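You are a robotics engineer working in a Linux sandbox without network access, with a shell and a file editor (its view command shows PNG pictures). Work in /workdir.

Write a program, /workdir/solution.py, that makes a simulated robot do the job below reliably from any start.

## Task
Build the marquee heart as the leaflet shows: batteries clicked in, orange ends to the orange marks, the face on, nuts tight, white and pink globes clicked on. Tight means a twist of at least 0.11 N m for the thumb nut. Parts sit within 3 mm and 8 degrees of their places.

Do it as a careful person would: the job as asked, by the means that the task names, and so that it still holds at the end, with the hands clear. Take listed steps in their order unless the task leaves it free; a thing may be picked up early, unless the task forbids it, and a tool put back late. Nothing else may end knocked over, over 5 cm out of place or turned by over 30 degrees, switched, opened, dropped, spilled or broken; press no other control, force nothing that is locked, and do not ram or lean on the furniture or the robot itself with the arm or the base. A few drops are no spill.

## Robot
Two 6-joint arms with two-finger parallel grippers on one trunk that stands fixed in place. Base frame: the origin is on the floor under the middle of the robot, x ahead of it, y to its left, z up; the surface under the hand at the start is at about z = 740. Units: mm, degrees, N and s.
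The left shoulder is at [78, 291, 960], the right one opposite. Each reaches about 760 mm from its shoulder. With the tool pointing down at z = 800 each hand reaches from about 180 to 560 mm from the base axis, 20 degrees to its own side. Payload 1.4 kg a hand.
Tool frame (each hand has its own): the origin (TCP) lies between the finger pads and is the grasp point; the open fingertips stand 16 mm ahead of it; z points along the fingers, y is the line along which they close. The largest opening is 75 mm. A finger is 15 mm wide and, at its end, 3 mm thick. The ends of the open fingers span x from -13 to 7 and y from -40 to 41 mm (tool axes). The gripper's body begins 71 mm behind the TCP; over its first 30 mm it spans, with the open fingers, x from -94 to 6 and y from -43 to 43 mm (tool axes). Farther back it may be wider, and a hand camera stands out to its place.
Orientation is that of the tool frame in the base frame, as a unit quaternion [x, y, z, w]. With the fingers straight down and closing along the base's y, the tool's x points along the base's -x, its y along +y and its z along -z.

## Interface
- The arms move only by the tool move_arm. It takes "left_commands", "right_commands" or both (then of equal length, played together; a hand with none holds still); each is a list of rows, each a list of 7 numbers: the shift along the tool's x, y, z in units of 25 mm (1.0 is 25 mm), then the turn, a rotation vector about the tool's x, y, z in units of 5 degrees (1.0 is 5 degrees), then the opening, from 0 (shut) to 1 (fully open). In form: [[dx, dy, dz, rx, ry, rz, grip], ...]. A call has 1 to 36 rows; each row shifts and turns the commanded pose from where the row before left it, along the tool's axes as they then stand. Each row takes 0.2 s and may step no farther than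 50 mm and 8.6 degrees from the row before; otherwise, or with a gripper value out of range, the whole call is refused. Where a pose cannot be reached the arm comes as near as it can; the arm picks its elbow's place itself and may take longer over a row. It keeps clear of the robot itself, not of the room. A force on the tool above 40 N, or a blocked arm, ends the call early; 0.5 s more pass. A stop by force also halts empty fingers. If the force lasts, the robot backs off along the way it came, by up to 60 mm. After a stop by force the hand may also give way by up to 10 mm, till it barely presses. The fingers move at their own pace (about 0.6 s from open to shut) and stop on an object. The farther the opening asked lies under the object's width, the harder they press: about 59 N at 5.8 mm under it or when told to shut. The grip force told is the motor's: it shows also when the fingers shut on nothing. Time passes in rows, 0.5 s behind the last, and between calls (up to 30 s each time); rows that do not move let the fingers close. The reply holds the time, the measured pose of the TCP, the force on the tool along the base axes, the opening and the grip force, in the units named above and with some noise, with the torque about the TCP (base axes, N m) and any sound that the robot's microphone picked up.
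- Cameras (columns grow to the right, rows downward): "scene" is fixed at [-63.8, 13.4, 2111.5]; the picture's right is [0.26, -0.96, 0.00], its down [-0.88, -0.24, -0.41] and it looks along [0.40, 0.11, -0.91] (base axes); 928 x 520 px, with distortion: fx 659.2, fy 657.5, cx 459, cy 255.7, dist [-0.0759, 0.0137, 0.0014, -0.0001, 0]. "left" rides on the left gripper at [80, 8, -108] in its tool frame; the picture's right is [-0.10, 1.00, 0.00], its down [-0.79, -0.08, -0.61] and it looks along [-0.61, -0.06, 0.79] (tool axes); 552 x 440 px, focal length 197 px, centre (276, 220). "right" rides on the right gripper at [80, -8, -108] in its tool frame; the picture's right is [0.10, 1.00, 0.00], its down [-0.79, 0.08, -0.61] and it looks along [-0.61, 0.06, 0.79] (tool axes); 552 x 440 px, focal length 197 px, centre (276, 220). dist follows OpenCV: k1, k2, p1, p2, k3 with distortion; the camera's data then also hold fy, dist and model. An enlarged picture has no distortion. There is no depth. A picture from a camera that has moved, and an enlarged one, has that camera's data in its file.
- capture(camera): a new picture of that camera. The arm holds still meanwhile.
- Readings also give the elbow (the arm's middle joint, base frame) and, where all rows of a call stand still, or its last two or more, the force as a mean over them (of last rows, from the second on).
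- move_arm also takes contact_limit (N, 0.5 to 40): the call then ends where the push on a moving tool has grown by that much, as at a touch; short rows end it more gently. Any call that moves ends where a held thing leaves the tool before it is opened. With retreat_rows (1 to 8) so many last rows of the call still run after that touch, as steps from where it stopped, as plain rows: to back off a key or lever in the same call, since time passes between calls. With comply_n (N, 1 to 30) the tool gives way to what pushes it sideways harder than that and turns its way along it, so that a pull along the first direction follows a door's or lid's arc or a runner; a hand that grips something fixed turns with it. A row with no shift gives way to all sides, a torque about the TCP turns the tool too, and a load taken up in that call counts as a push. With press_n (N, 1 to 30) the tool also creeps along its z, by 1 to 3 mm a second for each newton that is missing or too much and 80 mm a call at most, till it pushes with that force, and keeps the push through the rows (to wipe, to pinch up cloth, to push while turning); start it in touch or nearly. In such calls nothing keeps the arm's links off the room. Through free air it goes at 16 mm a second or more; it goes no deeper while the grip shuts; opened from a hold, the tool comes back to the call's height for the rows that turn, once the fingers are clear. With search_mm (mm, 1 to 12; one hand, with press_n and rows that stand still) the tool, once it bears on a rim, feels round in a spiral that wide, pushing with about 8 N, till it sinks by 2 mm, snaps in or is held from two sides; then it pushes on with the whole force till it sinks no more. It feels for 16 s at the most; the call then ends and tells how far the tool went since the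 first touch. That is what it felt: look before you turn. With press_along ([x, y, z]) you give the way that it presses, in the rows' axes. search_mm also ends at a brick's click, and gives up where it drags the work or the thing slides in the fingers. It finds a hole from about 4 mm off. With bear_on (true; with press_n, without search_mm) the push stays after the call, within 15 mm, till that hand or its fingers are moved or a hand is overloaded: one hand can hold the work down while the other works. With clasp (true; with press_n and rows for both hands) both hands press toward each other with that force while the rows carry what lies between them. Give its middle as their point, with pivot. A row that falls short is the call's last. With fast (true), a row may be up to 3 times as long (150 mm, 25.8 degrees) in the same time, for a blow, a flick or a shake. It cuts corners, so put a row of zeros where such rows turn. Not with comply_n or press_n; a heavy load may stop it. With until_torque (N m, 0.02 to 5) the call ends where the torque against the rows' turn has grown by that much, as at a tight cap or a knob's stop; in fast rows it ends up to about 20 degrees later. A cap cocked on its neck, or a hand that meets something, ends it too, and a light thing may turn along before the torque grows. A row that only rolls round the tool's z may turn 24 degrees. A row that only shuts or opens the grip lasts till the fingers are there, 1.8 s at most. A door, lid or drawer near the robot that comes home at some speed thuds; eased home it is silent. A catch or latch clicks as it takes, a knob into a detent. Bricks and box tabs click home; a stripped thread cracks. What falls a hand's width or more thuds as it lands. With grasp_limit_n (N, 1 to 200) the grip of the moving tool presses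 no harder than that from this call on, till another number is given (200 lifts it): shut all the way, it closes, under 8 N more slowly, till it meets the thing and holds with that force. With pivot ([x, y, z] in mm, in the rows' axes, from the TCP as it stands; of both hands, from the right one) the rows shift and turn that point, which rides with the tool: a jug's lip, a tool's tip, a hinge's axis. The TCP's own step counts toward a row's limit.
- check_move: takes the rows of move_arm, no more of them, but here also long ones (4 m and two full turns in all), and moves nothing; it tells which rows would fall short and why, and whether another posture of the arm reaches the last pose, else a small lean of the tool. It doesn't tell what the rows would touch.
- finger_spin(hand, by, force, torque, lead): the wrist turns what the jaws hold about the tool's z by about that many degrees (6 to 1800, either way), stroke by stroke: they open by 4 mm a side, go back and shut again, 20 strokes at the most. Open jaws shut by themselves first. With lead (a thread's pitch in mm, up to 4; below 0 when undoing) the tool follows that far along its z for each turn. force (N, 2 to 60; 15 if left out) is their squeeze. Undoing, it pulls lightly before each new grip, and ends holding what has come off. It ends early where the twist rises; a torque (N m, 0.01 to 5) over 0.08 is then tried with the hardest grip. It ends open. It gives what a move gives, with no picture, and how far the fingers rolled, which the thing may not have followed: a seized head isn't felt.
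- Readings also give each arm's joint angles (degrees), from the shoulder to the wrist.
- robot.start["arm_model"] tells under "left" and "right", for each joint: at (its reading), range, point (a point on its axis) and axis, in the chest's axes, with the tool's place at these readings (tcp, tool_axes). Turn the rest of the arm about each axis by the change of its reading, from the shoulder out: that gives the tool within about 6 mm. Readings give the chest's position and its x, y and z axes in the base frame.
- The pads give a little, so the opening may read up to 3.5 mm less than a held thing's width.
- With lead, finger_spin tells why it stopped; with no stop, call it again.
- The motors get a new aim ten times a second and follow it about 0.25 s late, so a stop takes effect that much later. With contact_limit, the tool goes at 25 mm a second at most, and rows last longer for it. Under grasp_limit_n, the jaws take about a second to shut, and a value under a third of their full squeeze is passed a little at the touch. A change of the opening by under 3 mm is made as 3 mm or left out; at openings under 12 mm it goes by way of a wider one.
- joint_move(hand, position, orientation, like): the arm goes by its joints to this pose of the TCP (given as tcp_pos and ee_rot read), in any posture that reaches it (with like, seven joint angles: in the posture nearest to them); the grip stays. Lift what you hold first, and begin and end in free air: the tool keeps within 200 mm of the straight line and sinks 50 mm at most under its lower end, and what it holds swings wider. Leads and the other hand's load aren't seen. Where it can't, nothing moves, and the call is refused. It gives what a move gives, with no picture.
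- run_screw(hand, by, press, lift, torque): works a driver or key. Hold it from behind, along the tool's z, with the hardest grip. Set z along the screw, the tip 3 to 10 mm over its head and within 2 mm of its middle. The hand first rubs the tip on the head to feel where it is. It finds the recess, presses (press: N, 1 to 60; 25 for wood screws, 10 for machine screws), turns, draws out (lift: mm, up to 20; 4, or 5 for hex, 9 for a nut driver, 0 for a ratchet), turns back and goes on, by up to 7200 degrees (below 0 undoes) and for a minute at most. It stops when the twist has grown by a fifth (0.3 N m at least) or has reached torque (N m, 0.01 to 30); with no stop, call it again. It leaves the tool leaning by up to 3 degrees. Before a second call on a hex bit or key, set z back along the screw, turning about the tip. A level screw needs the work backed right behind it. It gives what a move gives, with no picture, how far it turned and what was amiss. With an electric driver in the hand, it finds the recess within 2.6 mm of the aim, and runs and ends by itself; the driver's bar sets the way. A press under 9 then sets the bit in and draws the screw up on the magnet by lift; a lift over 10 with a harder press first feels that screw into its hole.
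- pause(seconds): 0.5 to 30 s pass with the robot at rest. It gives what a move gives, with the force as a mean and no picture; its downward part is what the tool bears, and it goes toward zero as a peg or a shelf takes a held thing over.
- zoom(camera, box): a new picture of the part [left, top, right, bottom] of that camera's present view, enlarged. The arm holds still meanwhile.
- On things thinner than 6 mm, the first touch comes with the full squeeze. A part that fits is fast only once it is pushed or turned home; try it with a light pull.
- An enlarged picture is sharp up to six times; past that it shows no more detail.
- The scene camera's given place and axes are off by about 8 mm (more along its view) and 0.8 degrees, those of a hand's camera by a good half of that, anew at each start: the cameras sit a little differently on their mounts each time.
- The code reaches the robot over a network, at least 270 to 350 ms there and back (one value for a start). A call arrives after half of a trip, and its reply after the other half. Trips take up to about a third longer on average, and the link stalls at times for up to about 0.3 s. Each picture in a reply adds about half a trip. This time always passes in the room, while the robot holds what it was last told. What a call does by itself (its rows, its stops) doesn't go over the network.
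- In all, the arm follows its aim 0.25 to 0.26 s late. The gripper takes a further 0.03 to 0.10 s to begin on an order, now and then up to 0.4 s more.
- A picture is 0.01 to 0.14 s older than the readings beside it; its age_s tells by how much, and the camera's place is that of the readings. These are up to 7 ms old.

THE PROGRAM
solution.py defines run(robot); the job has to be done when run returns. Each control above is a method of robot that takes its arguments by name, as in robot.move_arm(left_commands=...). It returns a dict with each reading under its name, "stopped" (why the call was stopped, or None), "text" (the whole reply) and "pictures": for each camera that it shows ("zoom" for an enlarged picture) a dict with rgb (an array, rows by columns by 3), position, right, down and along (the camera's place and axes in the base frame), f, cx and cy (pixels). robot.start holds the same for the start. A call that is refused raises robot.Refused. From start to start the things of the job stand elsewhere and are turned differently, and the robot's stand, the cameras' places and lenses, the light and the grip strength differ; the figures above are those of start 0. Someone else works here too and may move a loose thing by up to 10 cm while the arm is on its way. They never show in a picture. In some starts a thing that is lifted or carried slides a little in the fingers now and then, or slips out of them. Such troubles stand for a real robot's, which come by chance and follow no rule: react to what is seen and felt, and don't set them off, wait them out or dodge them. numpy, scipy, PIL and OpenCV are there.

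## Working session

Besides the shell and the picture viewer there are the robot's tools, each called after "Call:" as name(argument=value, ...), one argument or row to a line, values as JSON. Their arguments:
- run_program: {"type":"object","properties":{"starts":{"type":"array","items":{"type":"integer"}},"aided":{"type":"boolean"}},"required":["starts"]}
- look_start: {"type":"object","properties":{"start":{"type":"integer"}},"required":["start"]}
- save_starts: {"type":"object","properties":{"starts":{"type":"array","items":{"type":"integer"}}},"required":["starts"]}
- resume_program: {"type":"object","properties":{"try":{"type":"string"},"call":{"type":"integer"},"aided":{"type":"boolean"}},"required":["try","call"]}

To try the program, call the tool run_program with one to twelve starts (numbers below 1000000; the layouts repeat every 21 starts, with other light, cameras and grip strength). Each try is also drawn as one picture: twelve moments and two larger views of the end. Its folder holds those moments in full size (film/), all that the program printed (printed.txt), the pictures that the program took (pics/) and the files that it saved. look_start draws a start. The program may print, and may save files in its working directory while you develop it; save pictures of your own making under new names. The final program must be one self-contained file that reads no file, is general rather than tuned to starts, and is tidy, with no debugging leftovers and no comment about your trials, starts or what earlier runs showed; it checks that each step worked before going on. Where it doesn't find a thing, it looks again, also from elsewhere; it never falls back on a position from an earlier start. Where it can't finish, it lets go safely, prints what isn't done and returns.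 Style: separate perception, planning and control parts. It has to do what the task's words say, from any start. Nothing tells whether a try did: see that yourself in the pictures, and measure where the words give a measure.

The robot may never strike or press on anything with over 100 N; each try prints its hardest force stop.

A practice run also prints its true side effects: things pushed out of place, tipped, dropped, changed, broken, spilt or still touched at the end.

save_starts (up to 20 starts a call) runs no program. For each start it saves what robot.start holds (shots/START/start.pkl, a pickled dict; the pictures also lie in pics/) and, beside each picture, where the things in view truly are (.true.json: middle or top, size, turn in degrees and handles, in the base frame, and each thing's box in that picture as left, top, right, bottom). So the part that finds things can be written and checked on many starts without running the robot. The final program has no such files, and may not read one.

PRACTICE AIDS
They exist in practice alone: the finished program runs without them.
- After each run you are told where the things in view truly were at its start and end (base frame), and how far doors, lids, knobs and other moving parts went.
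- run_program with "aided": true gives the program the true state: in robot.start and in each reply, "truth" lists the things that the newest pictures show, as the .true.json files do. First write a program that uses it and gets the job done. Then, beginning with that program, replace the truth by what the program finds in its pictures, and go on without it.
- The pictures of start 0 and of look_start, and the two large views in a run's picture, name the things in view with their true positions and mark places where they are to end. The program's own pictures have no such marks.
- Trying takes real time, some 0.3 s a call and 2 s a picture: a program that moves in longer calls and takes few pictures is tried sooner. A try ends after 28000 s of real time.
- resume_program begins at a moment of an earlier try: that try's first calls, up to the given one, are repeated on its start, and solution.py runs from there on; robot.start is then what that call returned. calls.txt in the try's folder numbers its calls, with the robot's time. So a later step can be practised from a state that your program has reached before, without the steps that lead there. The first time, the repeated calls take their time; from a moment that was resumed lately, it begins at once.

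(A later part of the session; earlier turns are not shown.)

```bash
cd /workdir && cat src/40_control.py
```

```text
# ======================================================================================
# Control
# ======================================================================================


class Stopped(Failed):
    """The robot ended a move early."""


def downward(*forces):
    return np.outer(forces, [0, 0, -1, 0, 0, 0])


class Arm:
    """Moves one arm to true poses, allowing for the errors of its readings and for its friction.

    It pushes by commanding each joint beyond its place, as far as that joint's softness calls for.
    """

    def __init__(self, robot, hand):
        self.robot, self.hand = robot, hand
        self.model = ArmModel(hand, robot.start)
        picture = robot.start["pictures"][hand]
        self.lens, self.tint = {key: picture[key] for key in ("f", "cx", "cy")}, grey_of(picture["rgb"])
        self.friction = np.array([0.22, 0.7, 0.5, 0.3, 0.33, 0.28]) * DEG
        self.slack = np.zeros(6)
        self.q = self.aim = self.model.read_joints(robot.start)  # read and commanded joint angles
        self.doubt = np.ones(6)  # how far the next reading may revise the commanded angles
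        self.grip, self.heard = 1.0, ""
        self.note(robot.start)

    @property
    def pose(self):
        return self.model.true_pose(self.q, self.slack)

    def moved_to(self, q):
        self.slack = np.clip(self.slack + (q - self.q) / self.model.BACKLASH, -1, 1)
        self.q = q

    def note(self, reply):
        self.moved_to(self.model.read_joints(reply))
        self.opening = reply[self.hand + "_grip_width"]
        self.force = np.array(reply[self.hand + "_ft_force"])
        self.torque = np.array(reply[self.hand + "_wrist_torque"])

    def send(self, rows, **options):
        for first in range(0, len(rows), 36):
            commands = [[*map(float, row), self.grip] for row in rows[first:first + 36]]
            try:
                reply = self.robot.move_arm(**{self.hand + "_commands": commands}, **options)
            except self.robot.Refused as refusal:
                raise Failed(f"a move was refused: {refusal}")
            self.heard += str(reply.get("heard", ""))
            if any("out of reach" in reading for reading in reply):
                self.doubt = np.ones(6)
            if reply["stopped"]:
                break
        return reply

    def rows_through(self, aims):
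        poses = self.model.chain(np.array([self.aim, *aims]), self.model.nominal_base)[2]
        poses = np.concatenate([poses[:1]] + [line(a, b, 44.5) for a, b in zip(poses, poses[1:])])
        steps = inverse(poses[:-1]) @ poses[1:]
        return np.c_[pos(steps) / 25, turn_vector(rot(steps)) / (5 * DEG)]

    def joints_for(self, poses):
        """The readings at which the tool truly has these poses."""
        q = self.model.solve(np.asarray(poses))
        return q - self.model.deviation(q - self.model.errors[:6], 0)

    def command(self, aims, hold, **options):
        reply = self.send(np.r_[self.rows_through(aims), np.zeros((hold, 6))], **options)
        if reply["stopped"]:
            self.note(reply)
            self.aim, self.doubt = self.q, np.ones(6)
            raise Stopped(reply["stopped"])
        self.aim = [self.aim, *aims][-1]
        self.doubt = self.doubt + np.clip(0.5 - self.doubt, 0, 0.003 * len(aims))
        return reply

    def follow(self, poses, touching=False):
        """Runs through these poses, one a row."""
        q, slack, aims, track = self.q, self.slack, [], []
        for goal in self.joints_for(poses):
            miss = goal + self.model.BACKLASH * slack - q
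            way = np.sign(miss) * (np.abs(miss) > 0.03 * DEG)
            slack = np.where(way, way, slack)
            q = np.where(way, goal + self.model.BACKLASH * slack, q)
            aims.append(q + way * self.friction)
            track.append(q)
        reply = self.command(aims, 1)
        if not touching:
            lag = self.model.read_joints(reply) - q
            self.learn(np.array(track) + np.linspace(0, lag, len(track) + 1)[1:], way)
        self.note(reply)

    def tuck_in(self):
        """Swings the arm home from a place high over the table."""
        self.follow(paced(self.model.forward(np.linspace(self.model.solve(self.pose), self.model.home, 80)), 40))

    def settle(self, pose, point):
        """Corrects the tool's pose till a point that rides with it is close enough, or the hand bears on something.

        Returns how far off that point remains.
        """
        for tolerance in (1.3, 1.7, 2, 2, 2, 2.5, 2.5, 3, 3, 3.5, np.inf):
            miss = length(carry(self.pose, point) - carry(pose, point))
            if miss < tolerance or self.force[2] > 7:
                return miss
            self.follow([pose])

    def push(self, poses, point, wrenches, hold=1):
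        """Puts forces (N) and torques (N m) on a point that rides with the tool, one a row."""
        q = self.joints_for(poses)
        self.note(self.command(q + self.model.overreach(q, carry(poses, point), wrenches), hold))

    def set_fingers(self, gap, **options):
        self.grip = gap / FULL_OPENING
        self.note(self.command([], 2, **options))

    def learn(self, track, way):
        """Joints that slid up to the end of a move show their friction and where the command stands."""
        slid = np.zeros(6)
        for q in track:
            slid = 0.7 * slid + q - self.q
            self.moved_to(q)
        sliding = slid * way > 0.3 * DEG
        lag = self.aim - self.q
        surplus = lag - np.where(sliding, way * self.friction, lag.clip(-self.friction, self.friction))
        self.friction += 0.06 * sliding * (self.doubt < 0.4) * np.clip(way * surplus, -0.3 * DEG, 0.3 * DEG)
        self.aim = self.aim - self.doubt * surplus
        self.doubt = np.where(sliding, np.maximum(self.doubt / (1 + self.doubt), 0.06), self.doubt)

    def look(self, points=None, least=184):
        """A picture, enlarged to show these points if any are given."""
        if points is None:
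            picture = self.robot.capture(camera=self.hand)["pictures"][self.hand]
        else:
            box = zoom_box(self.model, self.lens, self.pose, points, least)
            picture = self.robot.zoom(camera=self.hand, box=box)["pictures"]["zoom"]
        tool = camera_pose(picture) @ inverse(self.model.nominal_mount)
        self.q = self.model.solve(self.model.base @ inverse(self.model.nominal_base) @ tool)
        return View(picture, self.tint, self.model, self.q, self.slack, self.opening)
```

```bash
cd /workdir && sed -n 1,310p src/50_job.py
```

```text
# ======================================================================================
# The job
# ======================================================================================

SNUG = 0.09  # N m: a nut begins to bear
TIGHT = 0.15  # the twist that the task asks for, with a margin
FIRM = 0.24  # more than the friction of the wrist and of the thread can add up to


class Workbench:
    """Both arms at the table: getting about, looking, taking things up and putting them down."""

    def __init__(self, robot):
        self.arms = [Arm(robot, "left"), Arm(robot, "right")]
        self.models = [arm.model for arm in self.arms]
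        self.arm = self.arms[1]  # the one at work; the other is kept out of its way
        self.scene = Scene()
        self.held = self.hold = None  # the thing in the hand and its pose in the tool frame
        self.taken_from = None  # how to put it back
        self.box_lost = False

    def relief(self, without=None):
        things = [thing for thing in self.scene.things if thing not in (without, self.held)]
        return Relief(self.scene.ground, [solid for thing in things for solid in thing.bulk])

    def has_room(self, tool, gap):
        cost = strain(self.arm.model, tool[None]) + crowding(self.relief(), tool[None], np.array([round(gap)]))
        return np.isfinite(cost[0])

    def go(self, pose, gap=None):
        points = hand_points(round(max(self.arm.opening, gap or 0)))
        if self.held:
            points = np.concatenate([points, *(solid[::3] for solid in Thing(self.held.kind, self.hold).bulk)])
        if gap:
            self.arm.grip = gap / FULL_OPENING
        self.arm.follow(route(self.arm.model, self.relief(), points, self.arm.pose, pose, 28 if self.held else 40))

    def slide(self, pose, step=10, touching=False):
        self.arm.follow(line(self.arm.pose, pose, step), touching)

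    def park(self):
        self.go(self.arm.model.forward(self.arm.model.home))

    def use(self, arm):
        if arm is not self.arm:
            self.park()
            self.arm = arm

    def survey(self):
        """Pictures of the whole table."""
        views = []
        for arm, rows in zip(self.arms, ((420, 190), (-60, -320))):
            self.use(arm)
            for y, xs in zip(rows, ((290, 460, 650), (650, 460, 290))):
                for x in xs:
                    target = np.array([x, y, TABLE])
                    self.go(survey_pose(arm.model, self.relief(), target), FULL_OPENING)
                    views += [arm.look(target[None], 276), arm.look()]
        return views[::2] + views[1::2]

    def calibrate(self):
        """Calibrates both arms on the box and the face. Returns the pictures of the box."""
        scene = self.scene
        sightings = {scene.box: [], scene.face: []}
        for arm, thing, count in ((1, scene.box, 8), (0, scene.box, 8), (0, scene.face, 3)):
            self.use(self.arms[arm])
            for pose in calibration_poses(self.arm.model, self.relief(), thing.centre, count):
                self.go(pose)
                view = self.arm.look(thing.centre + at_height(135 * circle(12), 20))
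                sighting = find_heart(view, thing.kind, thing.centre, 120)
                if sighting.share > 0.55:
                    sightings[thing].append(sighting)
        for least in (0, 0.5, 0.55):
            if any(sum(s.view.model is model for s in sightings.get(scene.box, [])) < 5 for model in self.models):
                raise Failed("the box doesn't show well enough")
            for thing, pose in zip(list(sightings), calibrate(self.models, list(sightings.values()))):
                thing.pose, views = pose, [sighting.view for sighting in sightings.pop(thing)]
                for view in views:
                    view.place()
                    sighting = fit([view], SHAPES[thing.kind], pose, spread_of(3, 3, 1, 1))
                    if sighting.share > least:
                        sightings.setdefault(thing, []).append(sighting)
        return [sighting.view for sighting in sightings[scene.box]]

    def get_ready(self):
        """Takes stock of the table. Returns the way in which each battery is to point."""
        self.scene = scene = Scene()
        for model in self.models:
            model.errors = np.zeros(len(model.SPREAD))
        views = self.survey()
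        box, face = (locate_heart(views, kind) for kind in ("box", "face"))
        if box is None or face is None:
            raise Failed("the box and the face aren't both to be found")
        scene.box, scene.face = Thing("box", flat_on_table(box)), Thing("face", flat_on_table(face))
        scene.map_table(views)
        close_views = self.calibrate()
        for view in views:
            view.place()
        scene.map_table(views)
        for kind in PARTS:
            scene.take_stock(views, kind)
        return [marked_end(close_views, scene.box.pose, holder) for holder in HOLDERS]

    def look_from(self, point, distance, away_from=(), part=None):
        """Brings the camera to view a point, though not along any of the given directions.

        It looks from above, or, for a part that lies there, from a side on which nothing hides it.
        """
        model = self.arm.model
        poses, sights = viewpoints(model, self.relief(), point, 150, (distance, 1.3 * distance, 1.7 * distance), 12)
        if not len(poses):
            raise Failed("the place can't be looked at")
        eyes, slant = pos(poses @ model.mount), 38 * DEG if part else 0
        costs = (2 * (angle_between(sights, -Z) - slant) ** 2 + length(eyes - point) / distance
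                 + 0.2 * length(model.solve(poses) - self.arm.q))
        if part:
            costs += 3 * self.relief(part).hides(point, eyes)
        for direction in away_from:
            costs += 4 * np.maximum(30 * DEG - angle_between(sights, direction), 0)
        self.go(poses[np.argmin(costs)], None if self.held else FULL_OPENING)

    def search(self, kind, near=None, tries=0):
        """Looks for the parts of a kind that are missing: round a point from three sides, then everywhere."""
        scene, views = self.scene, []
        for centre in (None,) if near is None else (near, near, near, None):
            if centre is None:
                views = self.survey()
            else:
                self.look_from(near, 260, [near - view.eye for view in views])
                views += [self.arm.look(near + at_height(130 * circle(8), 0))]
            if scene.take_stock(views, kind, centre, tries):
                break

    def lose(self, thing, near):
        self.scene.parts.remove(thing)
        self.search(thing.kind, near, thing.tries)

    def refresh(self, thing):
        """Looks at a part from where the hand is. Returns whether it is still about there."""
        return self.scene.recheck(self.arm.look(thing.centre + at_height(45 * circle(4), 0), 120), thing)

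    def peek(self, thing, gap):
        """If a part is hidden from here, looks from elsewhere and comes back. Returns whether it showed."""
        here = self.arm.pose
        if not self.relief(thing).hides(thing.centre, pos(here @ self.arm.model.mount)):
            return False
        self.look_from(thing.centre, 190, [thing.centre - view.eye for view in thing.views], thing)
        showed = self.refresh(thing)
        self.go(here, gap)
        return showed

    def measure(self, kind, pose, tilt=0.3):
        """The box, the face or the two together, as seen from where the hand is."""
        view = self.arm.look(carry(pose, at_height(OUTLINE, 30)))
        if self.held:
            view.hide(Thing(self.held.kind, view.tool @ self.hold).bulk)
        return self.scene.fit_heart(view, kind, pose, tilt, self.held)

    def find_again(self, kind, near):
        """The pose of the box, the face or the two together: seen from above a point, or found anywhere."""
        self.look_from(near, 300)
        pose = locate_heart([self.arm.look()], kind)
        if pose is None or pose[2, 3] < TABLE - 8:
            arm, pose = self.arm, locate_heart(self.survey(), kind)
            self.use(arm)
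        if pose is None:
            raise Failed(f"the {kind} isn't to be found")
        return flat_on_table(pose) if pose[2, 3] < TABLE + 5 and pose[2, 2] > np.cos(2.5 * DEG) else pose

    def measure_box(self):
        """The pose of the box as this hand sees it."""
        seen = self.measure(self.scene.box_looks, self.scene.box.pose)
        self.box_lost = seen.share < 0.45
        if self.box_lost:
            raise Failed("the box isn't where it was")
        self.scene.move_box(seen.pose)
        return seen.pose

    def measure_hold(self, slack=0.7):
        """Looks how the held thing sits in the fingers."""
        view = self.arm.look(np.concatenate(Thing(self.held.kind, self.arm.pose @ self.hold).solids), 130)
        seen = fit_held(view, self.held.kind, self.hold, slack)
        self.hold = inverse(view.tool) @ seen.pose
        return seen

    def plan(self, thing, goal):
        """The next transfer on a thing's way to its goal (with none: into the open), if a hand can get at it."""
        grip, relief = GRIPS[thing.kind], self.relief(thing)
        spots = free_spots(self.scene, relief)
        if goal is None:
            return plan_rescue(self.models, relief, thing, [spot for spot in spots if spot[0][2] == TABLE] or spots)
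        sources = [Station(self.models, grip, pose, misses=thing.misses) for pose in starting_poses(thing)]
        rests = [Station(self.models, grip, pose, cost) for pose, cost in resting_poses(thing.kind, spots)
                 if not any(alike(pose, used, 30, 20) for used in thing.rests)]
        goal = Station(self.models, grip, goal, grip.last_costs, max(round(grip.width + 6), 14), 2)
        goal.check(relief)
        if np.isinf(goal.costs).all():
            raise Failed("no hand can get at its seat")
        any_way_up = thing.kind in ("battery", "face")
        transfer = plan_transfer(relief, sources, rests, goal, lambda pose: any_way_up or pose[2, 2] > 0.95)
        return transfer if transfer or thing.kind == "face" else plan_rescue(self.models, relief, thing, spots)

    def hover(self, thing, goal):
        """Brings a hand over a thing. Returns the transfer and the tool pose for taking it, if it is there."""
        transfer = self.plan(thing, goal)
        self.use(self.arms[transfer.arm if transfer else int(thing.centre[1] < 0)])
        if thing.kind == "face":
            thing.pose = self.find_again("face", thing.centre)
        elif not thing.views:
            sights = [thing.axis - Z, -thing.axis - Z]
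            if transfer:
                sights.append(thing.centre - pos(shifted(transfer.pick, 45 * Z) @ self.arm.model.mount))
            self.look_from(thing.centre, 190, sights, thing)
            if not self.refresh(thing):
                return None
        for _ in range(4):
            transfer, expected = self.plan(thing, goal), thing.pose
            if not transfer:
                thing.views = {}
                raise Failed("no hand can get at it")
            self.use(self.arms[transfer.arm])
            self.go(shifted(transfer.pick, 45 * way_out(transfer.pick)), transfer.gap)
            if thing.kind == "face":
                seen = self.measure("face", thing.pose, 5)
                thing.pose = seen.pose if seen.share > 0.6 else self.find_again("face", thing.centre)
            elif not (self.refresh(thing) or self.peek(thing, transfer.gap)):
                return None
            if alike(thing.pose, expected, 6, 9):
                if thing.kind == "face":
                    return transfer, thing.pose @ inverse(expected) @ transfer.pick
                return transfer, shifted(transfer.pick, thing.centre - pos(expected))
        raise Failed("it isn't clear how it lies")

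    def take(self, thing, transfer, tool):
        """From above the thing: down to this tool pose, grip, and up again."""
        self.slide(shifted(tool, 25 * way_out(tool)))
        self.slide(tool, 7)
        if self.arm.settle(tool, 10 * Z) > 6.5:
            thing.views, thing.misses = {}, (*thing.misses, tool)
            self.slide(shifted(tool, 45 * way_out(tool)), 8)
            raise Failed("the fingers don't get round it")
        self.hold = inverse(self.arm.pose) @ thing.pose
        self.held, thing.views, self.taken_from = thing, {}, (tool, thing.pose, transfer.gap)
        for force in GRIPS[thing.kind].forces:
            self.arm.set_fingers(0, grasp_limit_n=force)
        if self.holding():
            self.slide(shifted(tool, 40 * Z), 8)
        if not self.holding():
            raise Failed("it isn't in the fingers")
        self.measure_hold(1.7)

    def holding(self):
        span = np.ptp(np.concatenate(Thing(self.held.kind, self.hold).solids)[:, 1])
        width = min(GRIPS[self.held.kind].width, span)
        return max(width - 3.5, width / 2) < self.arm.opening < span + 2

    def let_go(self, gap):
        """Opens the fingers and draws the hand back."""
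        self.arm.set_fingers(gap)
        self.held = None
        self.slide(shifted(self.arm.pose, 45 * way_out(self.arm.pose)), 8)

    def put_down(self, planned, pose, gap):
        """Sets the held thing down, turned as nearly to this pose as the room for the hand allows."""
        thing = self.held
        self.go(shifted(planned, 25 * Z))
        self.measure_hold()
        floor = TABLE + on_map(self.relief().heights, pos(pose))
        for share in (1, 0.7, 0.4, 0):
            tool = aligned(planned, self.hold, pose, ORIGIN, share)
            corners = np.concatenate(Thing(thing.kind, tool @ self.hold).solids)
            tool = shifted(tool, (floor - corners[:, 2].min()) * Z)
            if self.has_room(tool, gap):
                break
        self.slide(shifted(tool, 5 * Z), 7)
        self.slide(shifted(tool, -3 * Z), 2.5, touching=True)
        thing.pose, thing.rests = tool @ self.hold, (*thing.rests[-2:], pose)
        self.let_go(gap)
        if thing.kind != "face":
            self.refresh(thing)

    def fetch(self, kind, seat):
        """Takes up a part in a hold that suits its seat. Returns the tool pose that puts it there."""
        thing = self.choose(kind, pos(self.scene.box.pose @ seat))
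        for _ in range(8):
            found = self.hover(thing, self.scene.box.pose @ seat)
            if not found:
                self.lose(thing, thing.centre)
                raise Failed("it isn't where it was")
            transfer, tool = found
            self.take(thing, transfer, tool)
            if transfer.last:
                return transfer.place
            self.put_down(transfer.place, transfer.target, transfer.gap)
        raise Failed("it can't be brought into a hold that suits its seat")

    def lay_out(self):
        """Brings into the open the parts that lie at the very end of the arms' reach or might roll off the table."""
        for thing in sorted(self.scene.parts, key=lambda part: part.centre[0]):
            far = min(length((thing.centre - pos(model.base))[:2]) for model in self.models) > 675
            if thing.tries < 2 and (far or self.scene.may_roll_off(thing)):
                thing.tries += 1
                found = self.hover(thing, None)
                if found:
                    transfer, tool = found
                    self.take(thing, transfer, tool)
                    self.put_down(transfer.place, transfer.target, transfer.gap)

    def choose(self, kind, seat):
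        """A loose part of a kind: one that blocks the seat, else one little tried, on the heart, well seen, near."""
```

```bash
cd /workdir && sed -n 310,600p src/50_job.py
```

```text
        """A loose part of a kind: one that blocks the seat, else one little tried, on the heart, well seen, near."""
        scene = self.scene
        if kind in PARTS and all(part.tries > 1 for part in scene.loose(kind)):
            self.search(kind)
        if not scene.loose(kind):
            raise Failed("there is none to be found")
        thing = min(scene.loose(kind), key=lambda part: (
            length(part.centre - seat) > 25,
            part.tries - 2.5 * (part.centre[2] > TABLE + DECK) + (part.quality < 0.65),
            length(part.centre - scene.box.centre)))
        thing.tries += 1
        return thing

    def recover(self):
        """After a failure: frees the hand, and finds again what has fallen or moved."""
        thing = self.held
        if thing:
            self.arm.set_fingers(0)
            if self.holding():
                self.slide(shifted(self.arm.pose, 25 * Z), 7)
                self.put_down(*self.taken_from)
            else:
                thing.pose = flat_on_table(self.arm.pose @ self.hold)
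                self.let_go(max(self.arm.opening + 8, GRIPS[thing.kind].gaps.min()))
                if thing.kind != "face":
                    self.lose(thing, thing.centre + 14 * Z)
        if self.box_lost:
            self.scene.move_box(self.find_again(self.scene.box_looks, self.scene.box.centre))
            self.box_lost = False


@dataclass
class Step:
    name: str
    kind: str
    seat: np.ndarray  # the part's pose in the frame of the box
    part: Thing = None  # once it is on that seat
    presses: int = 0
    done: bool = False


def leaflet_steps():
    steps = [Step(f"battery {i + 1}", "battery", frame(position=at_height(holder, HOLDER_FLOOR + CELL_RADIUS)))
             for i, holder in enumerate(HOLDERS)]
    steps.append(Step("the face", "face", frame(position=BOX_HEIGHT * Z)))
    for kind, places, foot in (("nut", STUDS, HUB_END), ("white globe", POSTS[::2], NECK_END),
                               ("pink globe", POSTS[1::2], NECK_END)):
        steps += [Step(f"{kind} {i + 1}", kind, frame(position=at_height(place, DECK + foot)))
                  for i, place in enumerate(places)]
    return steps


class Job(Workbench):
    """The steps of the leaflet, each checked before the next."""

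    ATTEMPTS = 8

    def __init__(self, robot):
        super().__init__(robot)
        self.steps = leaflet_steps()

    def persist(self, name, action, *arguments):
        """Tries an action till it works, and returns what it gives."""
        for _ in range(self.ATTEMPTS):
            try:
                self.recover()
                return action(*arguments)
            except Failed as failure:
                print(f"{name}: {failure}")
        raise Failed(f"{name} didn't work in {self.ATTEMPTS} attempts")

    def prepare(self):
        for arm in self.arms:
            self.persist("tucking the arms in", arm.tuck_in)
        for step, direction in zip(self.steps, self.persist("taking stock", self.get_ready)):
            step.seat = frame_along(direction, pos(step.seat))
        with suppress(Failed):
            self.persist("laying the parts out", self.lay_out)

    def do(self, step):
        action = {"face": self.put_face_on, "nut": self.screw_nut_on}.get(step.kind, self.click_in)
        self.persist(step.name, action, step)
        step.done = True

    def take_aim(self, planned, seat, point):
        """Looks at the held part and at the box. Returns the tool pose that puts the part on its seat."""
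        self.measure_hold()
        tool = aligned(planned, self.hold, self.measure_box() @ seat, point)
        correction = angle_between(axis_of(tool), axis_of(planned))
        if correction > 10 * DEG and not self.has_room(tool, self.arm.opening + 7):
            raise Failed("it has slid too far in the fingers")
        return tool

    def offer(self, planned, seat, point, above, entered, aside):
        """Lowers the held part from a height above its seat till it is less than entered over it and aside from it.

        point is the point of the part that has to meet the seat. Returns the tool pose for the seated part.
        """
        self.go(shifted(planned, (above + 12) * Z))
        allowance = np.zeros(3)  # for the way in which the arm keeps missing
        for attempt in range(8):
            tool = self.take_aim(planned, seat, point)
            for _ in range(5):
                self.arm.follow([shifted(tool, allowance + (above + height) * Z) for height in (9, 9, 6, 3, 1, 0)])
                miss = at_height(self.offset_from(tool, point), 0)
                if length(miss) < 1.3:
                    break
                allowance -= 0.5 * miss
            self.slide(shifted(tool, allowance - 2 * Z), 2, touching=True)
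            self.arm.push(shifted(tool, self.offset_from(tool, point)[2] * Z), pos(self.hold), downward(1.5, 3))
            if aside < 3:  # finer than the readings can tell
                tool = self.take_aim(planned, seat, point)
            offset = self.offset_from(tool, point)
            if offset[2] < entered and length(offset[:2]) < aside * (1 + attempt / 3):
                return tool
            allowance -= 0.4 * at_height(offset, 0).clip(-3, 3)
            self.slide(shifted(tool, (above + 12) * Z), 7)
        raise Failed("it doesn't find its seat")

    def offset_from(self, tool, point):
        return carry(self.arm.pose @ self.hold, point) - carry(tool @ self.hold, point)

    def leave(self, step):
        """Lets go of the held part on its seat."""
        step.part, self.held.seat = self.held, step.seat
        self.scene.move_box(self.scene.box.pose)
        self.let_go(max(GRIPS[step.kind].width + 7, 15))

    def take_back(self, step, why):
        """Counts a part that isn't on its seat as a loose one again."""
        step.part.seat, step.part = None, None
        raise Failed(why)

    def inspect(self, step):
        """How far a part is from its seat, as a twist in the axes of the box."""
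        box = self.measure_box()
        expected = box @ step.seat
        view = self.arm.look(np.concatenate(Thing(step.kind, expected).solids), 130)
        others = self.scene.solids_near(pos(expected), 70, but=[step.part])
        shape, spread = SHAPES[step.kind], spread_of(1.5, 2, 4, 4)
        seen = max((fit([view], shape, shifted(expected, height * Z), spread, others, reaches)
                    for height, reaches in ((0, (5, 3, 2, 1)), (0, (2, 1)), (2.5, (2, 1)), (5, (2, 1)))),
                   key=lambda sighting: sighting.merit)
        if seen.share < 0.4 and not has_colour(view, step.part):
            self.take_back(step, "it isn't on its seat")
        return (twist_between(expected, seen.pose).reshape(2, 3) @ rot(box)).ravel()

    def press(self, step, tool):
        """Presses the held part down, harder and harder, till it clicks. Returns whether it did."""
        arm, point = self.arm, pos(self.hold)
        step.presses += 1
        for force in (10, 17, 23, 28, 32, 36)[:(5 + step.presses) // 2]:
            arm.push(tool, point, downward(force - 3, force), 2)
            if "snap" in arm.heard or length(arm.force) > 31:
                break
        arm.push(tool, point, downward(8, 3, 0), 2)
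        return "snap" in arm.heard

    def click_in(self, step):
        if not step.part:
            planned = self.fetch(step.kind, step.seat)
            approach = (ORIGIN, 14, 9, 4) if step.kind == "battery" else (-NECK_END * Z, 13, 5, 6)
            self.arm.heard = ""
            if not any(self.press(step, self.offer(planned, step.seat, *approach)) for _ in range(2)):
                raise Failed("it doesn't click in")
            self.leave(step)
        self.inspect(step)

    def lay_face_on(self, step):
        planned = self.fetch("face", step.seat)
        aside = 60 * unit(at_height(self.scene.box.centre - pos(planned), 0)) + 45 * Z
        for _ in range(5):
            self.go(shifted(self.scene.box.pose @ step.seat @ inverse(self.hold), aside))
            self.measure_hold()
            goal = self.measure_box() @ step.seat
            self.slide(shifted(goal @ inverse(self.hold), 22 * Z))
            self.measure_hold()
            tool = goal @ inverse(self.hold)
            self.slide(shifted(tool, -2 * Z), 2, touching=True)
            self.measure_hold()
            if carry(inverse(goal) @ self.arm.pose @ self.hold, at_height(POSTS, 0))[:, 2].max() < 4:
                break
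            self.slide(shifted(tool, 30 * Z), 7)
        else:
            raise Failed("it doesn't go over the posts")
        self.leave(step)

    def put_face_on(self, step):
        if not step.part:
            self.lay_face_on(step)
        self.look_from(step.part.centre, 230)
        miss = self.inspect(step)
        if length(miss[:3]) > 3 or length(miss[3:]) > 2 * DEG:
            self.take_back(step, "it doesn't lie flat on the box")

    def screw_nut_on(self, step):
        if not step.part:
            self.offer(self.fetch("nut", step.seat), step.seat, -HUB_END * Z, 12, 9, 1.2)
            self.leave(step)
        miss = self.inspect(step)
        if length(miss[:2]) > 3.5 or miss[2] < -2.5 or length(miss[3:5]) > 12 * DEG:
            self.take_back(step, "it isn't on its stud, hub down")
        self.tighten(step, np.clip(miss[2], 0, THREAD_LENGTH))
        if self.inspect(step)[2] > 1.5:
            raise Failed("it is tight before it is down")

    def tighten(self, step, height):
        """Turns a nut down from a height over its seat, stroke by stroke, till it has twice been felt tight."""
        number, planned = plan_stroke(self.models, self.relief(step.part), step.part.pose)
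        self.use(self.arms[number])
        arm, centre = self.arm, step.part.centre
        point = carry(inverse(planned[0]), centre)
        self.go(shifted(planned[0], 22 * Z), STROKE_GAP)
        friction = self.twist(shifted(planned[:5], 22 * Z), point, 0)
        arm.follow(shifted(planned[4::-1], 22 * Z))
        arm.settle(shifted(planned[0], 18 * Z), point)
        box, twist, times_tight = self.measure_box(), 0, 0
        try:
            while times_tight < 2:
                if height < -6:
                    raise Failed("it doesn't get tight")
                stroke = shifted(planned, pos(box @ step.seat) + max(height, 0) * Z - centre)
                if twist > SNUG or height < -3:
                    turns, torque = self.turn_nut(stroke[:6], point, 45, 12, 1, friction + FIRM)
                elif height < 1:
                    turns, torque = self.turn_nut(stroke, point, 28, 8, 7, friction + SNUG)
                else:
                    turns, torque = self.turn_nut(stroke, point, 14, 5, len(stroke), friction + SNUG)
                before, box = box, self.measure_box()
                height, twist = height - THREAD_PITCH * turns, torque - friction
                must_be_down = height < -3 or twist_between(before, box)[5] < -3 * DEG
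                times_tight += twist > (TIGHT if must_be_down else FIRM)
        finally:
            self.let_go(STROKE_GAP)

    def turn_nut(self, stroke, point, squeeze, press, rows, enough):
        """One stroke there and back. The torque is felt every so many rows, and the stroke ends when it is enough.

        Returns the turns made and the highest torque.
        """
        arm, torque = self.arm, -np.inf
        self.slide(stroke[0], 4, touching=True)
        arm.set_fingers(0, grasp_limit_n=squeeze)
        if abs(arm.opening - 2 * NUT_RADIUS) > 3.5:
            raise Failed("it isn't between the fingers")
        for piece in np.split(np.arange(len(stroke)), range(max(rows, 3), len(stroke), rows)):
            torque, last = max(torque, self.twist(stroke[piece], point, press)), piece[-1]
            if torque > enough:
                break
        arm.push(stroke[last], point, downward(2, 0))
        arm.set_fingers(STROKE_GAP)
        arm.follow(stroke[last::-1])
        return (last - 1.5) * STROKE_STEP / 360, torque

    def twist(self, poses, point, press):
        """Turns the hand while it presses down. Returns the torque against a clockwise turn."""
        self.arm.push(poses, point, downward(*[press] * len(poses)))
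        return self.arm.torque[2]

    def look_over(self):
        """A last look at the heart: a globe that is gone from its seat is to be done again."""
        self.look_from(self.scene.box.centre + DECK * Z, 260)
        self.measure_box()
        view = self.arm.look(carry(self.scene.box.pose, at_height(OUTLINE, DECK + NECK_END)))
        for step in self.steps:
            if "globe" in step.kind and view.shows(step.part.centre) and not has_colour(view, step.part):
                step.part.seat, step.part, step.done = None, None, False

    def build(self):
        self.prepare()
        for _ in range(3):
            undone = [step for step in self.steps if not step.done]
            for step in undone:
                self.do(step)
            if undone:
                self.persist("the last look", self.look_over)

    def finish(self):
        """Puts back what is in the hand and takes the hand away."""
        self.persist("clearing the hands", self.park)


def run(robot):
    job = Job(robot)
    for stage in (job.build, job.finish):
        try:
            stage()
        except Failed as failure:
            print(f"Giving up: {failure}")
    undone = [step.name for step in job.steps if not step.done]
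    print("Not done: " + ", ".join(undone) if undone else "The heart is built.")
```

```bash
cd /workdir && sed -n 1,360p src/20_perception.py
```

```text
# ======================================================================================
# Perception
# ======================================================================================

PICTURE = np.array([552, 440])

# Weights of red, green and blue in which a thing is brighter than what lies round it.
REDNESS, WARMTH, LIGHT = np.array([1.0, -1.0, 0.0]), np.array([1.0, 0.0, -1.0]), np.array([0.2, 0.4, 0.4])
PINKNESS, BRASS = np.array([0.5, -1.4, 0.9]), np.array([0.1, 1.1, -1.2])
WHITE_ON_RED, WHITE_ON_WOOD, PINK_ON_RED = np.array([(-0.5, 1.0, 0.0), (-0.7, 0.0, 1.0), (-0.3, 0.0, 1.0)])


def grey_of(rgb, tint=np.ones(3), tolerance=0.4):
    """The colour that the grey table has in a picture, given a rough idea of it."""
    colours = np.asarray(rgb, float)[::6, ::6].reshape(-1, 3)
    evened = colours * tint.mean() / tint
    grey = colours[(evened.min(1) > 80) & (np.ptp(evened, axis=1) < tolerance * evened.max(1))]
    return np.median(grey, 0) if len(grey) > 300 else 160 * tint / tint.mean()


class View:
    """A hand camera's picture, with the state of the arm that took it."""

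    def __init__(self, picture, tint, model, q, slack, opening):
        self.model, self.q, self.slack, self.opening = model, q, slack, opening
        self.f, self.centre = picture["f"], np.array([picture["cx"], picture["cy"]]) - 0.5
        self.rgb = np.asarray(picture["rgb"], np.uint8)
        self.grey = grey_of(self.rgb, tint, 0.15)
        self.smooth = cv2.GaussianBlur(self.rgb, (0, 0), 0.8)
        self.place()

    def place(self):
        """Works out where the picture was taken and what the hand hides, by the arm's model as it stands."""
        self.tool = self.model.true_pose(self.q, self.slack)
        self.camera = self.tool @ self.model.mount
        self.eye = pos(self.camera)
        self.open = cv2.rectangle(np.ones(PICTURE[::-1], np.uint8), (0, 0), PICTURE - 1, 0, 5)
        self.hide(carry(self.tool, part) for part in hand_solids(self.opening))

    def bring_in_line(self, point, eye, other):
        """Shifts the camera so that its line of sight to a point meets that from an eye to another point."""
        across = unit(np.cross(point - self.eye, other - eye))
        self.camera = shifted(self.tool @ self.model.mount, across * (across @ (other - point)))
        self.eye = pos(self.camera)

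    def hide(self, solids):
        for hull in map(self.hull, solids):
            cv2.polylines(cv2.fillConvexPoly(self.open, hull, 0), [hull], True, 0, 3 + round(self.f / 70))

    def depth(self, points):
        return np.maximum((points - self.eye) @ axis_of(self.camera), 1)

    def project(self, points):
        seen = (points - self.eye) @ rot(self.camera)
        return seen[..., :2] / np.maximum(seen[..., 2:], 1) * self.f + self.centre

    def rays(self, pixels):
        return at_height((pixels - self.centre) / self.f, 1) @ rot(self.camera).T

    def on_level(self, pixels, z):
        rays = self.rays(pixels)
        return self.eye + rays * ((z - self.eye[2]) / np.minimum(rays[..., 2], -1e-3))[..., None]

    def colours(self, pixels):
        """The colours at a grid of pixels, with the table's grey as 1."""
        rgb = cv2.remap(self.smooth, pixels.astype(np.float32), None, cv2.INTER_LINEAR,
                        borderMode=cv2.BORDER_REPLICATE)
        return rgb / self.grey.astype(np.float32)

    def hull(self, corners):
        return cv2.convexHull(np.round(np.clip(self.project(corners), -2e4, 2e4)).astype(np.int32))

    def shows(self, points):
        """Which of these points are in the picture and not behind the hand."""
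        return lookup(self.open, self.project(points)) > 0

    def cover(self, solids):
        """For each pixel, the depth of the nearest of these solids; 0 on the hand and the border."""
        depths = self.open * np.int16(9999)
        for depth, i in sorted(((self.depth(solid.mean(0)), i) for i, solid in enumerate(solids)), reverse=True):
            cv2.fillConvexPoly(depths, self.hull(solids[i]), int(depth))
        return depths * self.open


def lookup(image, pixels):
    pixels = np.round(np.clip(pixels, 0, PICTURE - 1)).astype(int)
    return image[pixels[..., 1], pixels[..., 0]]


@dataclass
class Shape:
    """What a thing looks like: convex solids and upright walls, each with its colour weights."""
    solids: list  # (corners, weights or None if its outline isn't used)
    walls: list = field(default_factory=list)  # (points, normals, z if seen, z if turned away, weights)
    slabs: list = field(default_factory=list)  # solids that hide nothing
    rings: list = field(default_factory=list)  # circles on the end faces: (radius, z, weights)
    bands: list = field(default_factory=list)  # circles round its side: (radius, z, weights of what lies above)
    any_contrast: bool = False  # whether other changes of colour count as edges, too
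    mirrors: bool = False  # whether its side, seen nearly along the axis, looks like what lies behind it

    def edges(self, view, pose, others):
        """Points on the outlines in view, with their normals in the picture and their colour weights."""
        solids = [carry(pose, corners) for corners, _ in self.solids]
        parts, eye = [], carry(inverse(pose), view.eye)
        for corners, (_, weights) in zip(solids, self.solids):
            if weights is not None and not (self.mirrors and abs(unit(eye)[2]) > np.cos(17 * DEG)):
                parts.append((*silhouette(view, corners), weights, -14))
        for radius, z, weights in self.rings:
            if unit(eye - z * Z)[2] * np.sign(z) > 0.3:
                parts.append((*silhouette(view, carry(pose, lathe((radius, z), count=40))), weights, 14))
        for radius, z, weights in self.bands:
            points = carry(pose, lathe((radius, z), count=60)[circle(60) @ unit(eye[:2]) > 0.5])
            downhill = view.project(points) - view.project(points + axis_of(pose))
            parts.append((points, downhill[:, ::-1] * (-1, 1), weights, 24))
        for points, normals, z_seen, z_away, weights in self.walls:
            points = at_height(points, np.where(np.sum((eye[:2] - points) * normals, 1) > 0, z_seen, z_away))
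            ahead = points + at_height(normals[:, ::-1] * (1, -1), 0)
            points, ahead = carry(pose, points), carry(pose, ahead)
            parts.append((points, view.project(ahead) - view.project(points), weights, 14))
        counts = [len(part[0]) for part in parts]
        points, tangents = (np.concatenate([part[i] for part in parts]) for i in (0, 1))
        weights, nearer = (np.repeat([part[i] for part in parts], counts, 0) for i in (2, 3))
        normals = unit(tangents[:, ::-1] * (1, -1))
        cover = view.cover([*solids, *others])
        clear = lookup(cover, view.project(points) + 3 * normals) > np.maximum(view.depth(points) - nearer, 0)
        return points[clear], normals[clear], weights[clear]


def silhouette(view, corners):
    """Points round a convex solid's outline, with its tangents in the picture."""
    pixels = np.clip(view.project(corners), -2e4, 2e4)
    order = cv2.convexHull(pixels.astype(np.float32), returnPoints=False)[:, 0]
    order = np.r_[order, order[0]]
    sides = np.diff(pixels[order], axis=0)
    gone = np.r_[0, np.cumsum(length(sides))]
    marks = np.linspace(0, gone[-1], int(np.clip(gone[-1] / 4, 6, 100)), endpoint=False)
    points = np.stack([np.interp(marks, gone, corners[order, i]) for i in range(3)], 1)
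    return points, sides[np.clip(np.searchsorted(gone, marks) - 1, 0, None)]


def find_edges(view, points, normals, weights, reach, any_contrast):
    """How many pixels out along each normal the picture's edge lies, and its contrast."""
    steps = np.maximum(reach * view.f / view.depth(points), 3.0) / 14
    offsets = steps[:, None] * np.arange(-18, 19)
    colours = view.colours(view.project(points)[:, None] + offsets[..., None] * normals[:, None])
    gap = int(np.clip(round(1.2 / np.median(steps)), 1, 3))
    change = ndimage.gaussian_filter1d(np.roll(colours, gap, 1) - np.roll(colours, -gap, 1), gap / 3, axis=1)
    fall = np.sum(change * weights[:, None], -1)
    if any_contrast:
        fall = np.maximum(fall, 0.4 * length(change))
    best = 5 + np.argmax((fall * np.exp(-(np.arange(-18, 19) / 18) ** 2))[:, 5:-5], 1)
    before, peak, after = (fall[np.arange(len(best)), best + i] for i in (-1, 0, 1))
    fine = np.clip((after - before) / np.maximum(2 * (2 * peak - before - after), 1e-6), -1, 1)
    return (best - 18 + fine) * steps, peak


@dataclass
class Sighting:
    """A pose fitted to pictures, of which view is the last."""
    view: View
    camera: np.ndarray  # where the camera was taken to be
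    pose: np.ndarray
    weight: np.ndarray  # inverse covariance of a twist of the pose, from the pictures alone
    count: int  # edge points that should show
    share: float  # of those, how many do

    @property
    def merit(self):
        return self.count * (self.share - 0.5)


def edge_misses(view, shape, pose, others, reach):
    """For each point of the outline: its offset, the trust in it, pixels per mm, and its slopes."""
    points, normals, weights = shape.edges(view, pose, others)
    if len(points) < 3:
        return np.zeros((0, 10))
    offsets, contrast = find_edges(view, points, normals, weights, reach, shape.any_contrast)
    scale = view.f / view.depth(points)
    lean = np.sum(normals * (view.project(points) - view.centre), 1) / view.f
    push = np.c_[normals, -lean] @ rot(view.camera).T * scale[:, None]
    trust = np.clip((contrast - 0.015) / 0.04, 0, 1)
    return np.c_[offsets, trust, scale, push, np.cross(points - pos(pose), push), np.ones(len(push))]


def fit(views, shape, guess, spread, others=(), reaches=(4, 2, 1)):
    """Fits a shape's edges to pictures. spread is how far off the guess may be, as a twist.

    Edges are sought within each of the reaches (mm) in turn. A seventh unknown takes up blur.
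    """
    prior = np.diag(1 / np.r_[spread, 0.25] ** 2)
    pose = guess
    for reach in reaches:
        misses = np.concatenate([edge_misses(view, shape, pose, others, reach) for view in views])
        if len(misses) < 8:
            return Sighting(views[-1], views[-1].camera, guess, np.zeros((6, 6)), len(misses), 0.0)
        (offsets, trust, scale), slopes, step = misses[:, :3].T, misses[:, 3:], np.zeros(7)
        for tolerance in np.geomspace(reach, reach / 4, 5):
            tolerance = np.maximum(tolerance * scale, 1.0)
            belief = trust / (1 + ((offsets - slopes @ step) / tolerance) ** 2) ** 2 / tolerance ** 2
            weight = slopes.T @ (belief[:, None] * slopes)
            pull = prior @ np.r_[twist_between(pose, guess), 0]
            step = np.linalg.solve(weight + prior, slopes.T @ (belief * offsets) + pull)
        pose = nudged(pose, step[:6])
    share = np.mean(trust * (np.abs(offsets - slopes @ step) < np.maximum(0.45 * scale, 1.2)))
    weight = weight[:6, :6] - np.outer(weight[:6, 6], weight[6, :6]) / (weight[6, 6] + prior[6, 6])
    return Sighting(views[-1], views[-1].camera, pose, weight, len(misses), share)


def inset(corners, by):
    """A polygon with its sides moved inward."""
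    sides = unit(np.roll(corners, -1, 0) - corners)[:, ::-1] * (1, -1)
    before = np.roll(sides, 1, 0)
    return corners - by * (sides + before) / (1 + np.sum(sides * before, 1))[:, None]


def rim_solids(wall, low, high):
    ring = np.stack([OUTLINE, inset(OUTLINE, wall)], 1)
    pieces = np.concatenate([ring, np.roll(ring, -1, 0)], 1)
    return [(prism(piece, low, high), None) for piece in pieces]


def hole_walls(centres, radius, z_seen, z_away, weights):
    return [(centre + radius * circle(16), -circle(16), z_seen, z_away, weights) for centre in centres]


def make_shapes():
    outer, outward = along_polygon(OUTLINE, 4)
    inner, inward = along_polygon(inset(OUTLINE, BOX_WALL)[::-1], 4)
    cone = ((POST_RADIUS, POST_SHOULDER), (POST_TIP_RADIUS, POST_TOP))
    posts = [(lathe((POST_RADIUS, BOX_FLOOR), *cone, centre=post), WHITE_ON_WOOD) for post in POSTS]
    post_tops = [(lathe(*cone, centre=post), WHITE_ON_RED) for post in POSTS]
    post_tops += rim_solids(FACE_WALL, BOX_HEIGHT, BOX_HEIGHT + FACE_HEIGHT)
    leds = [lathe((LED_RADIUS, POST_TOP), (LED_RADIUS, LED_TOP), centre=post) for post in POSTS]
    studs = [lathe((STUD_RADIUS, DECK), (STUD_RADIUS, STUD_TOP), centre=stud) for stud in STUDS]
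    spacers = [lathe((6, BOX_FLOOR), (6, BOX_HEIGHT), centre=stud) for stud in STUDS]
    holders = [block((side * HOLDER_GAP, side * HOLDER_END), (y - 10.5, y + 10.5), (BOX_FLOOR, HOLDER_TOP))
               for _, y in HOLDERS for side in (-1, 1)]
    beds = [block((-HOLDER_END, HOLDER_END), (y - 10.5, y + 10.5), (BOX_FLOOR, HOLDER_FLOOR)) for _, y in HOLDERS]
    halves = [OUTLINE[side * OUTLINE[:, 0] >= 0] for side in (-1, 1)]
    ball = lathe(*(BALL * circle(40)[np.arange(-10, 11)]), count=40)
    neck = lathe((NECK_RADIUS, -NECK_END), (NECK_RADIUS, -9))
    return {
        "box": Shape(rim_solids(BOX_WALL, 0, BOX_HEIGHT) + posts
                     + [(solid, None) for solid in leds + studs + spacers + holders],
                     [(outer, outward, BOX_HEIGHT, BOX_HEIGHT, WARMTH + 0.15 * LIGHT),
                      (inner, inward, BOX_HEIGHT, BOX_HEIGHT, 0.5 * WARMTH + 0.5 * LIGHT)],
                     beds + [prism(half, 0, BOX_FLOOR) for half in halves]),
        "face": Shape(rim_solids(FACE_WALL, 0, FACE_HEIGHT),
                      [(outer, outward, 0, FACE_HEIGHT, REDNESS)]
                      + hole_walls(POSTS, POST_HOLE, 0, FACE_PLATE, REDNESS)
                      + hole_walls(STUDS, STUD_HOLE, 0, FACE_PLATE, REDNESS),
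                      [prism(half, 0, FACE_PLATE) for half in halves]),
        "heart": Shape(post_tops, [(outer, outward, BOX_HEIGHT, BOX_HEIGHT + FACE_HEIGHT, REDNESS)]),
        "post tops": Shape(post_tops),
        "white globe": Shape([(ball, LIGHT), (neck, LIGHT)], any_contrast=True),
        "pink globe": Shape([(ball, PINKNESS), (neck, PINKNESS)], any_contrast=True),
        "nut": Shape([(lathe((NUT_RADIUS, -NUT_HALF), (NUT_RADIUS, NUT_HALF), count=40), BRASS),
                      (lathe((HUB_RADIUS, -HUB_END), (HUB_RADIUS, -NUT_HALF)), BRASS)],
                     rings=[(NUT_RADIUS, NUT_HALF, BRASS), (NUT_BORE, NUT_HALF, -BRASS), (NUT_RADIUS, -NUT_HALF, BRASS),
                            (HUB_RADIUS, -HUB_END, BRASS), (NUT_BORE + COUNTERSINK, -HUB_END, -BRASS),
                            (NUT_BORE, COUNTERSINK - HUB_END, -BRASS)], any_contrast=True, mirrors=True),
        "battery": Shape([(lathe((CELL_RADIUS, -CELL_HALF), (CELL_RADIUS, CELL_BAND)), -WARMTH),
                          (lathe((CELL_RADIUS, CELL_BAND), (CELL_RADIUS, CELL_HALF)), REDNESS)],
                         bands=[(CELL_RADIUS, CELL_BAND, WARMTH)], any_contrast=True),
    }


SHAPES = make_shapes()


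def spread_of(across, up, tilt, yaw):
    """How far off a pose may be, from mm and degrees."""
    return np.array([across, across, up, tilt * DEG, tilt * DEG, yaw * DEG])


def from_above(view, points):
    """The picture's colours at a grid of points, and which of the points are in view."""
    return view.colours(view.project(points)), view.shows(points)


def find_heart(view, kind, centre, radius):
    """The best match of the box, the face or the two together, within a radius of a point."""
    cell = 3.0
    ticks = np.arange(-radius - 150, radius + 150, cell)
    grid = np.stack(np.meshgrid(ticks, ticks), -1) + centre[:2]
    colours, seen = from_above(view, at_height(grid, TABLE + {"face": 10, "box": 16, "heart": 34}[kind]))
    red, green, blue = np.moveaxis(colours, -1, 0)
    alike = (blue < 0.8 * red) & (green > 0.72 * red) if kind == "box" else green + blue < 0.95 * red
    evidence = (seen * (2.0 * alike - 1)).astype(np.float32)
    matches = []
    for yaw in np.arange(0, 360, 8) * DEG:
        inside = np.zeros((101, 101), np.float32)
        cv2.fillPoly(inside, [np.round(OUTLINE @ about(Z, yaw)[:2, :2].T / cell + 50).astype(np.int32)], 1)
        template = 3 * inside - 2 * cv2.dilate(inside, np.ones((9, 9)))
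        _, score, _, corner = cv2.minMaxLoc(cv2.matchTemplate(evidence, template, cv2.TM_CCORR))
        matches.append((score, yaw, tuple(grid[corner[1] + 50, corner[0] + 50])))
    sightings = [fit([view], SHAPES[kind], frame(about(Z, yaw), at_height(place, TABLE)),
                     spread_of(20, 20, 4, 10), reaches=(16, 12, 8, 5, 3, 2, 1))
                 for _, yaw, place in sorted(matches)[-5:]]
    return max(sightings, key=lambda sighting: sighting.merit)


def locate_heart(views, kind):
    """The pose of the box, the face or the two together, from the picture that shows it best (or None)."""
    sightings = [find_heart(view, kind, view.on_level(PICTURE * (0.5, 0.35), TABLE), 200) for view in views]
    best = max(sightings, key=lambda sighting: sighting.merit)
    return best.pose if best.merit > 30 else None


def flat_on_table(pose):
    return frame(about(Z, yaw_of(pose)), at_height(pos(pose), TABLE))


def calibrate(models, landmarks):
    """Fits the arms' errors to lists of sightings, each list of one thing that lay flat on the table.

    Returns the poses of those things.
    """
    size = len(ArmModel.SPREAD)
    floor = np.diag(spread_of(0.3, 0.3, 0.1, 0.1) ** 2)
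    groups = []
    for model in models:
        seen = [(i, s) for i, sightings in enumerate(landmarks) for s in sightings if s.view.model is model]
        columns = [(i, s.view.q, s.view.slack, s.camera, s.pose,
                    np.linalg.inv(np.linalg.cholesky(np.linalg.inv(s.weight) + floor))) for i, s in seen]
        groups.append([np.array(column) for column in zip(*columns)])

    def adopt(values):
        for i, model in enumerate(models):
            model.errors = values[i * size:(i + 1) * size] * model.SPREAD
        places = values[len(models) * size:].reshape(-1, 3)
        return frame(about(Z, places[:, 2] * DEG), at_height(places, TABLE))

    def misses(values):
        poses = adopt(values)
        parts = [values[:len(models) * size]]
        for model, (index, q, slack, camera, pose, scale) in zip(models, groups):
            expected = camera @ inverse(model.true_pose(q, slack) @ model.mount) @ poses[index]
            miss = (scale @ twist_between(pose, expected)[..., None])[..., 0]
            parts.append((miss / (1 + (length(miss)[:, None] / 5) ** 2) ** 0.25).ravel())
        return np.concatenate(parts)

    first = [model.errors / model.SPREAD for model in models]
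    first += [np.r_[pos(seen[-1].pose)[:2], yaw_of(seen[-1].pose) / DEG] for seen in landmarks]
    return adopt(least_squares(misses, np.concatenate(first), max_nfev=25, ftol=1e-4).x)


@dataclass(eq=False)
class Thing:
    kind: str
    pose: np.ndarray
    quality: float = 0.0  # how well it was seen
    views: dict = field(default_factory=dict)  # close looks at it as it now lies, with where each showed it
    seat: np.ndarray = None  # its pose in the frame of the box, once it is built in
    tries: int = 0  # how often it has been chosen
    rests: tuple = ()  # the poses in which it was lately put down
    misses: tuple = ()  # the tool poses in which the fingers didn't get round it

    @property
    def centre(self):
```

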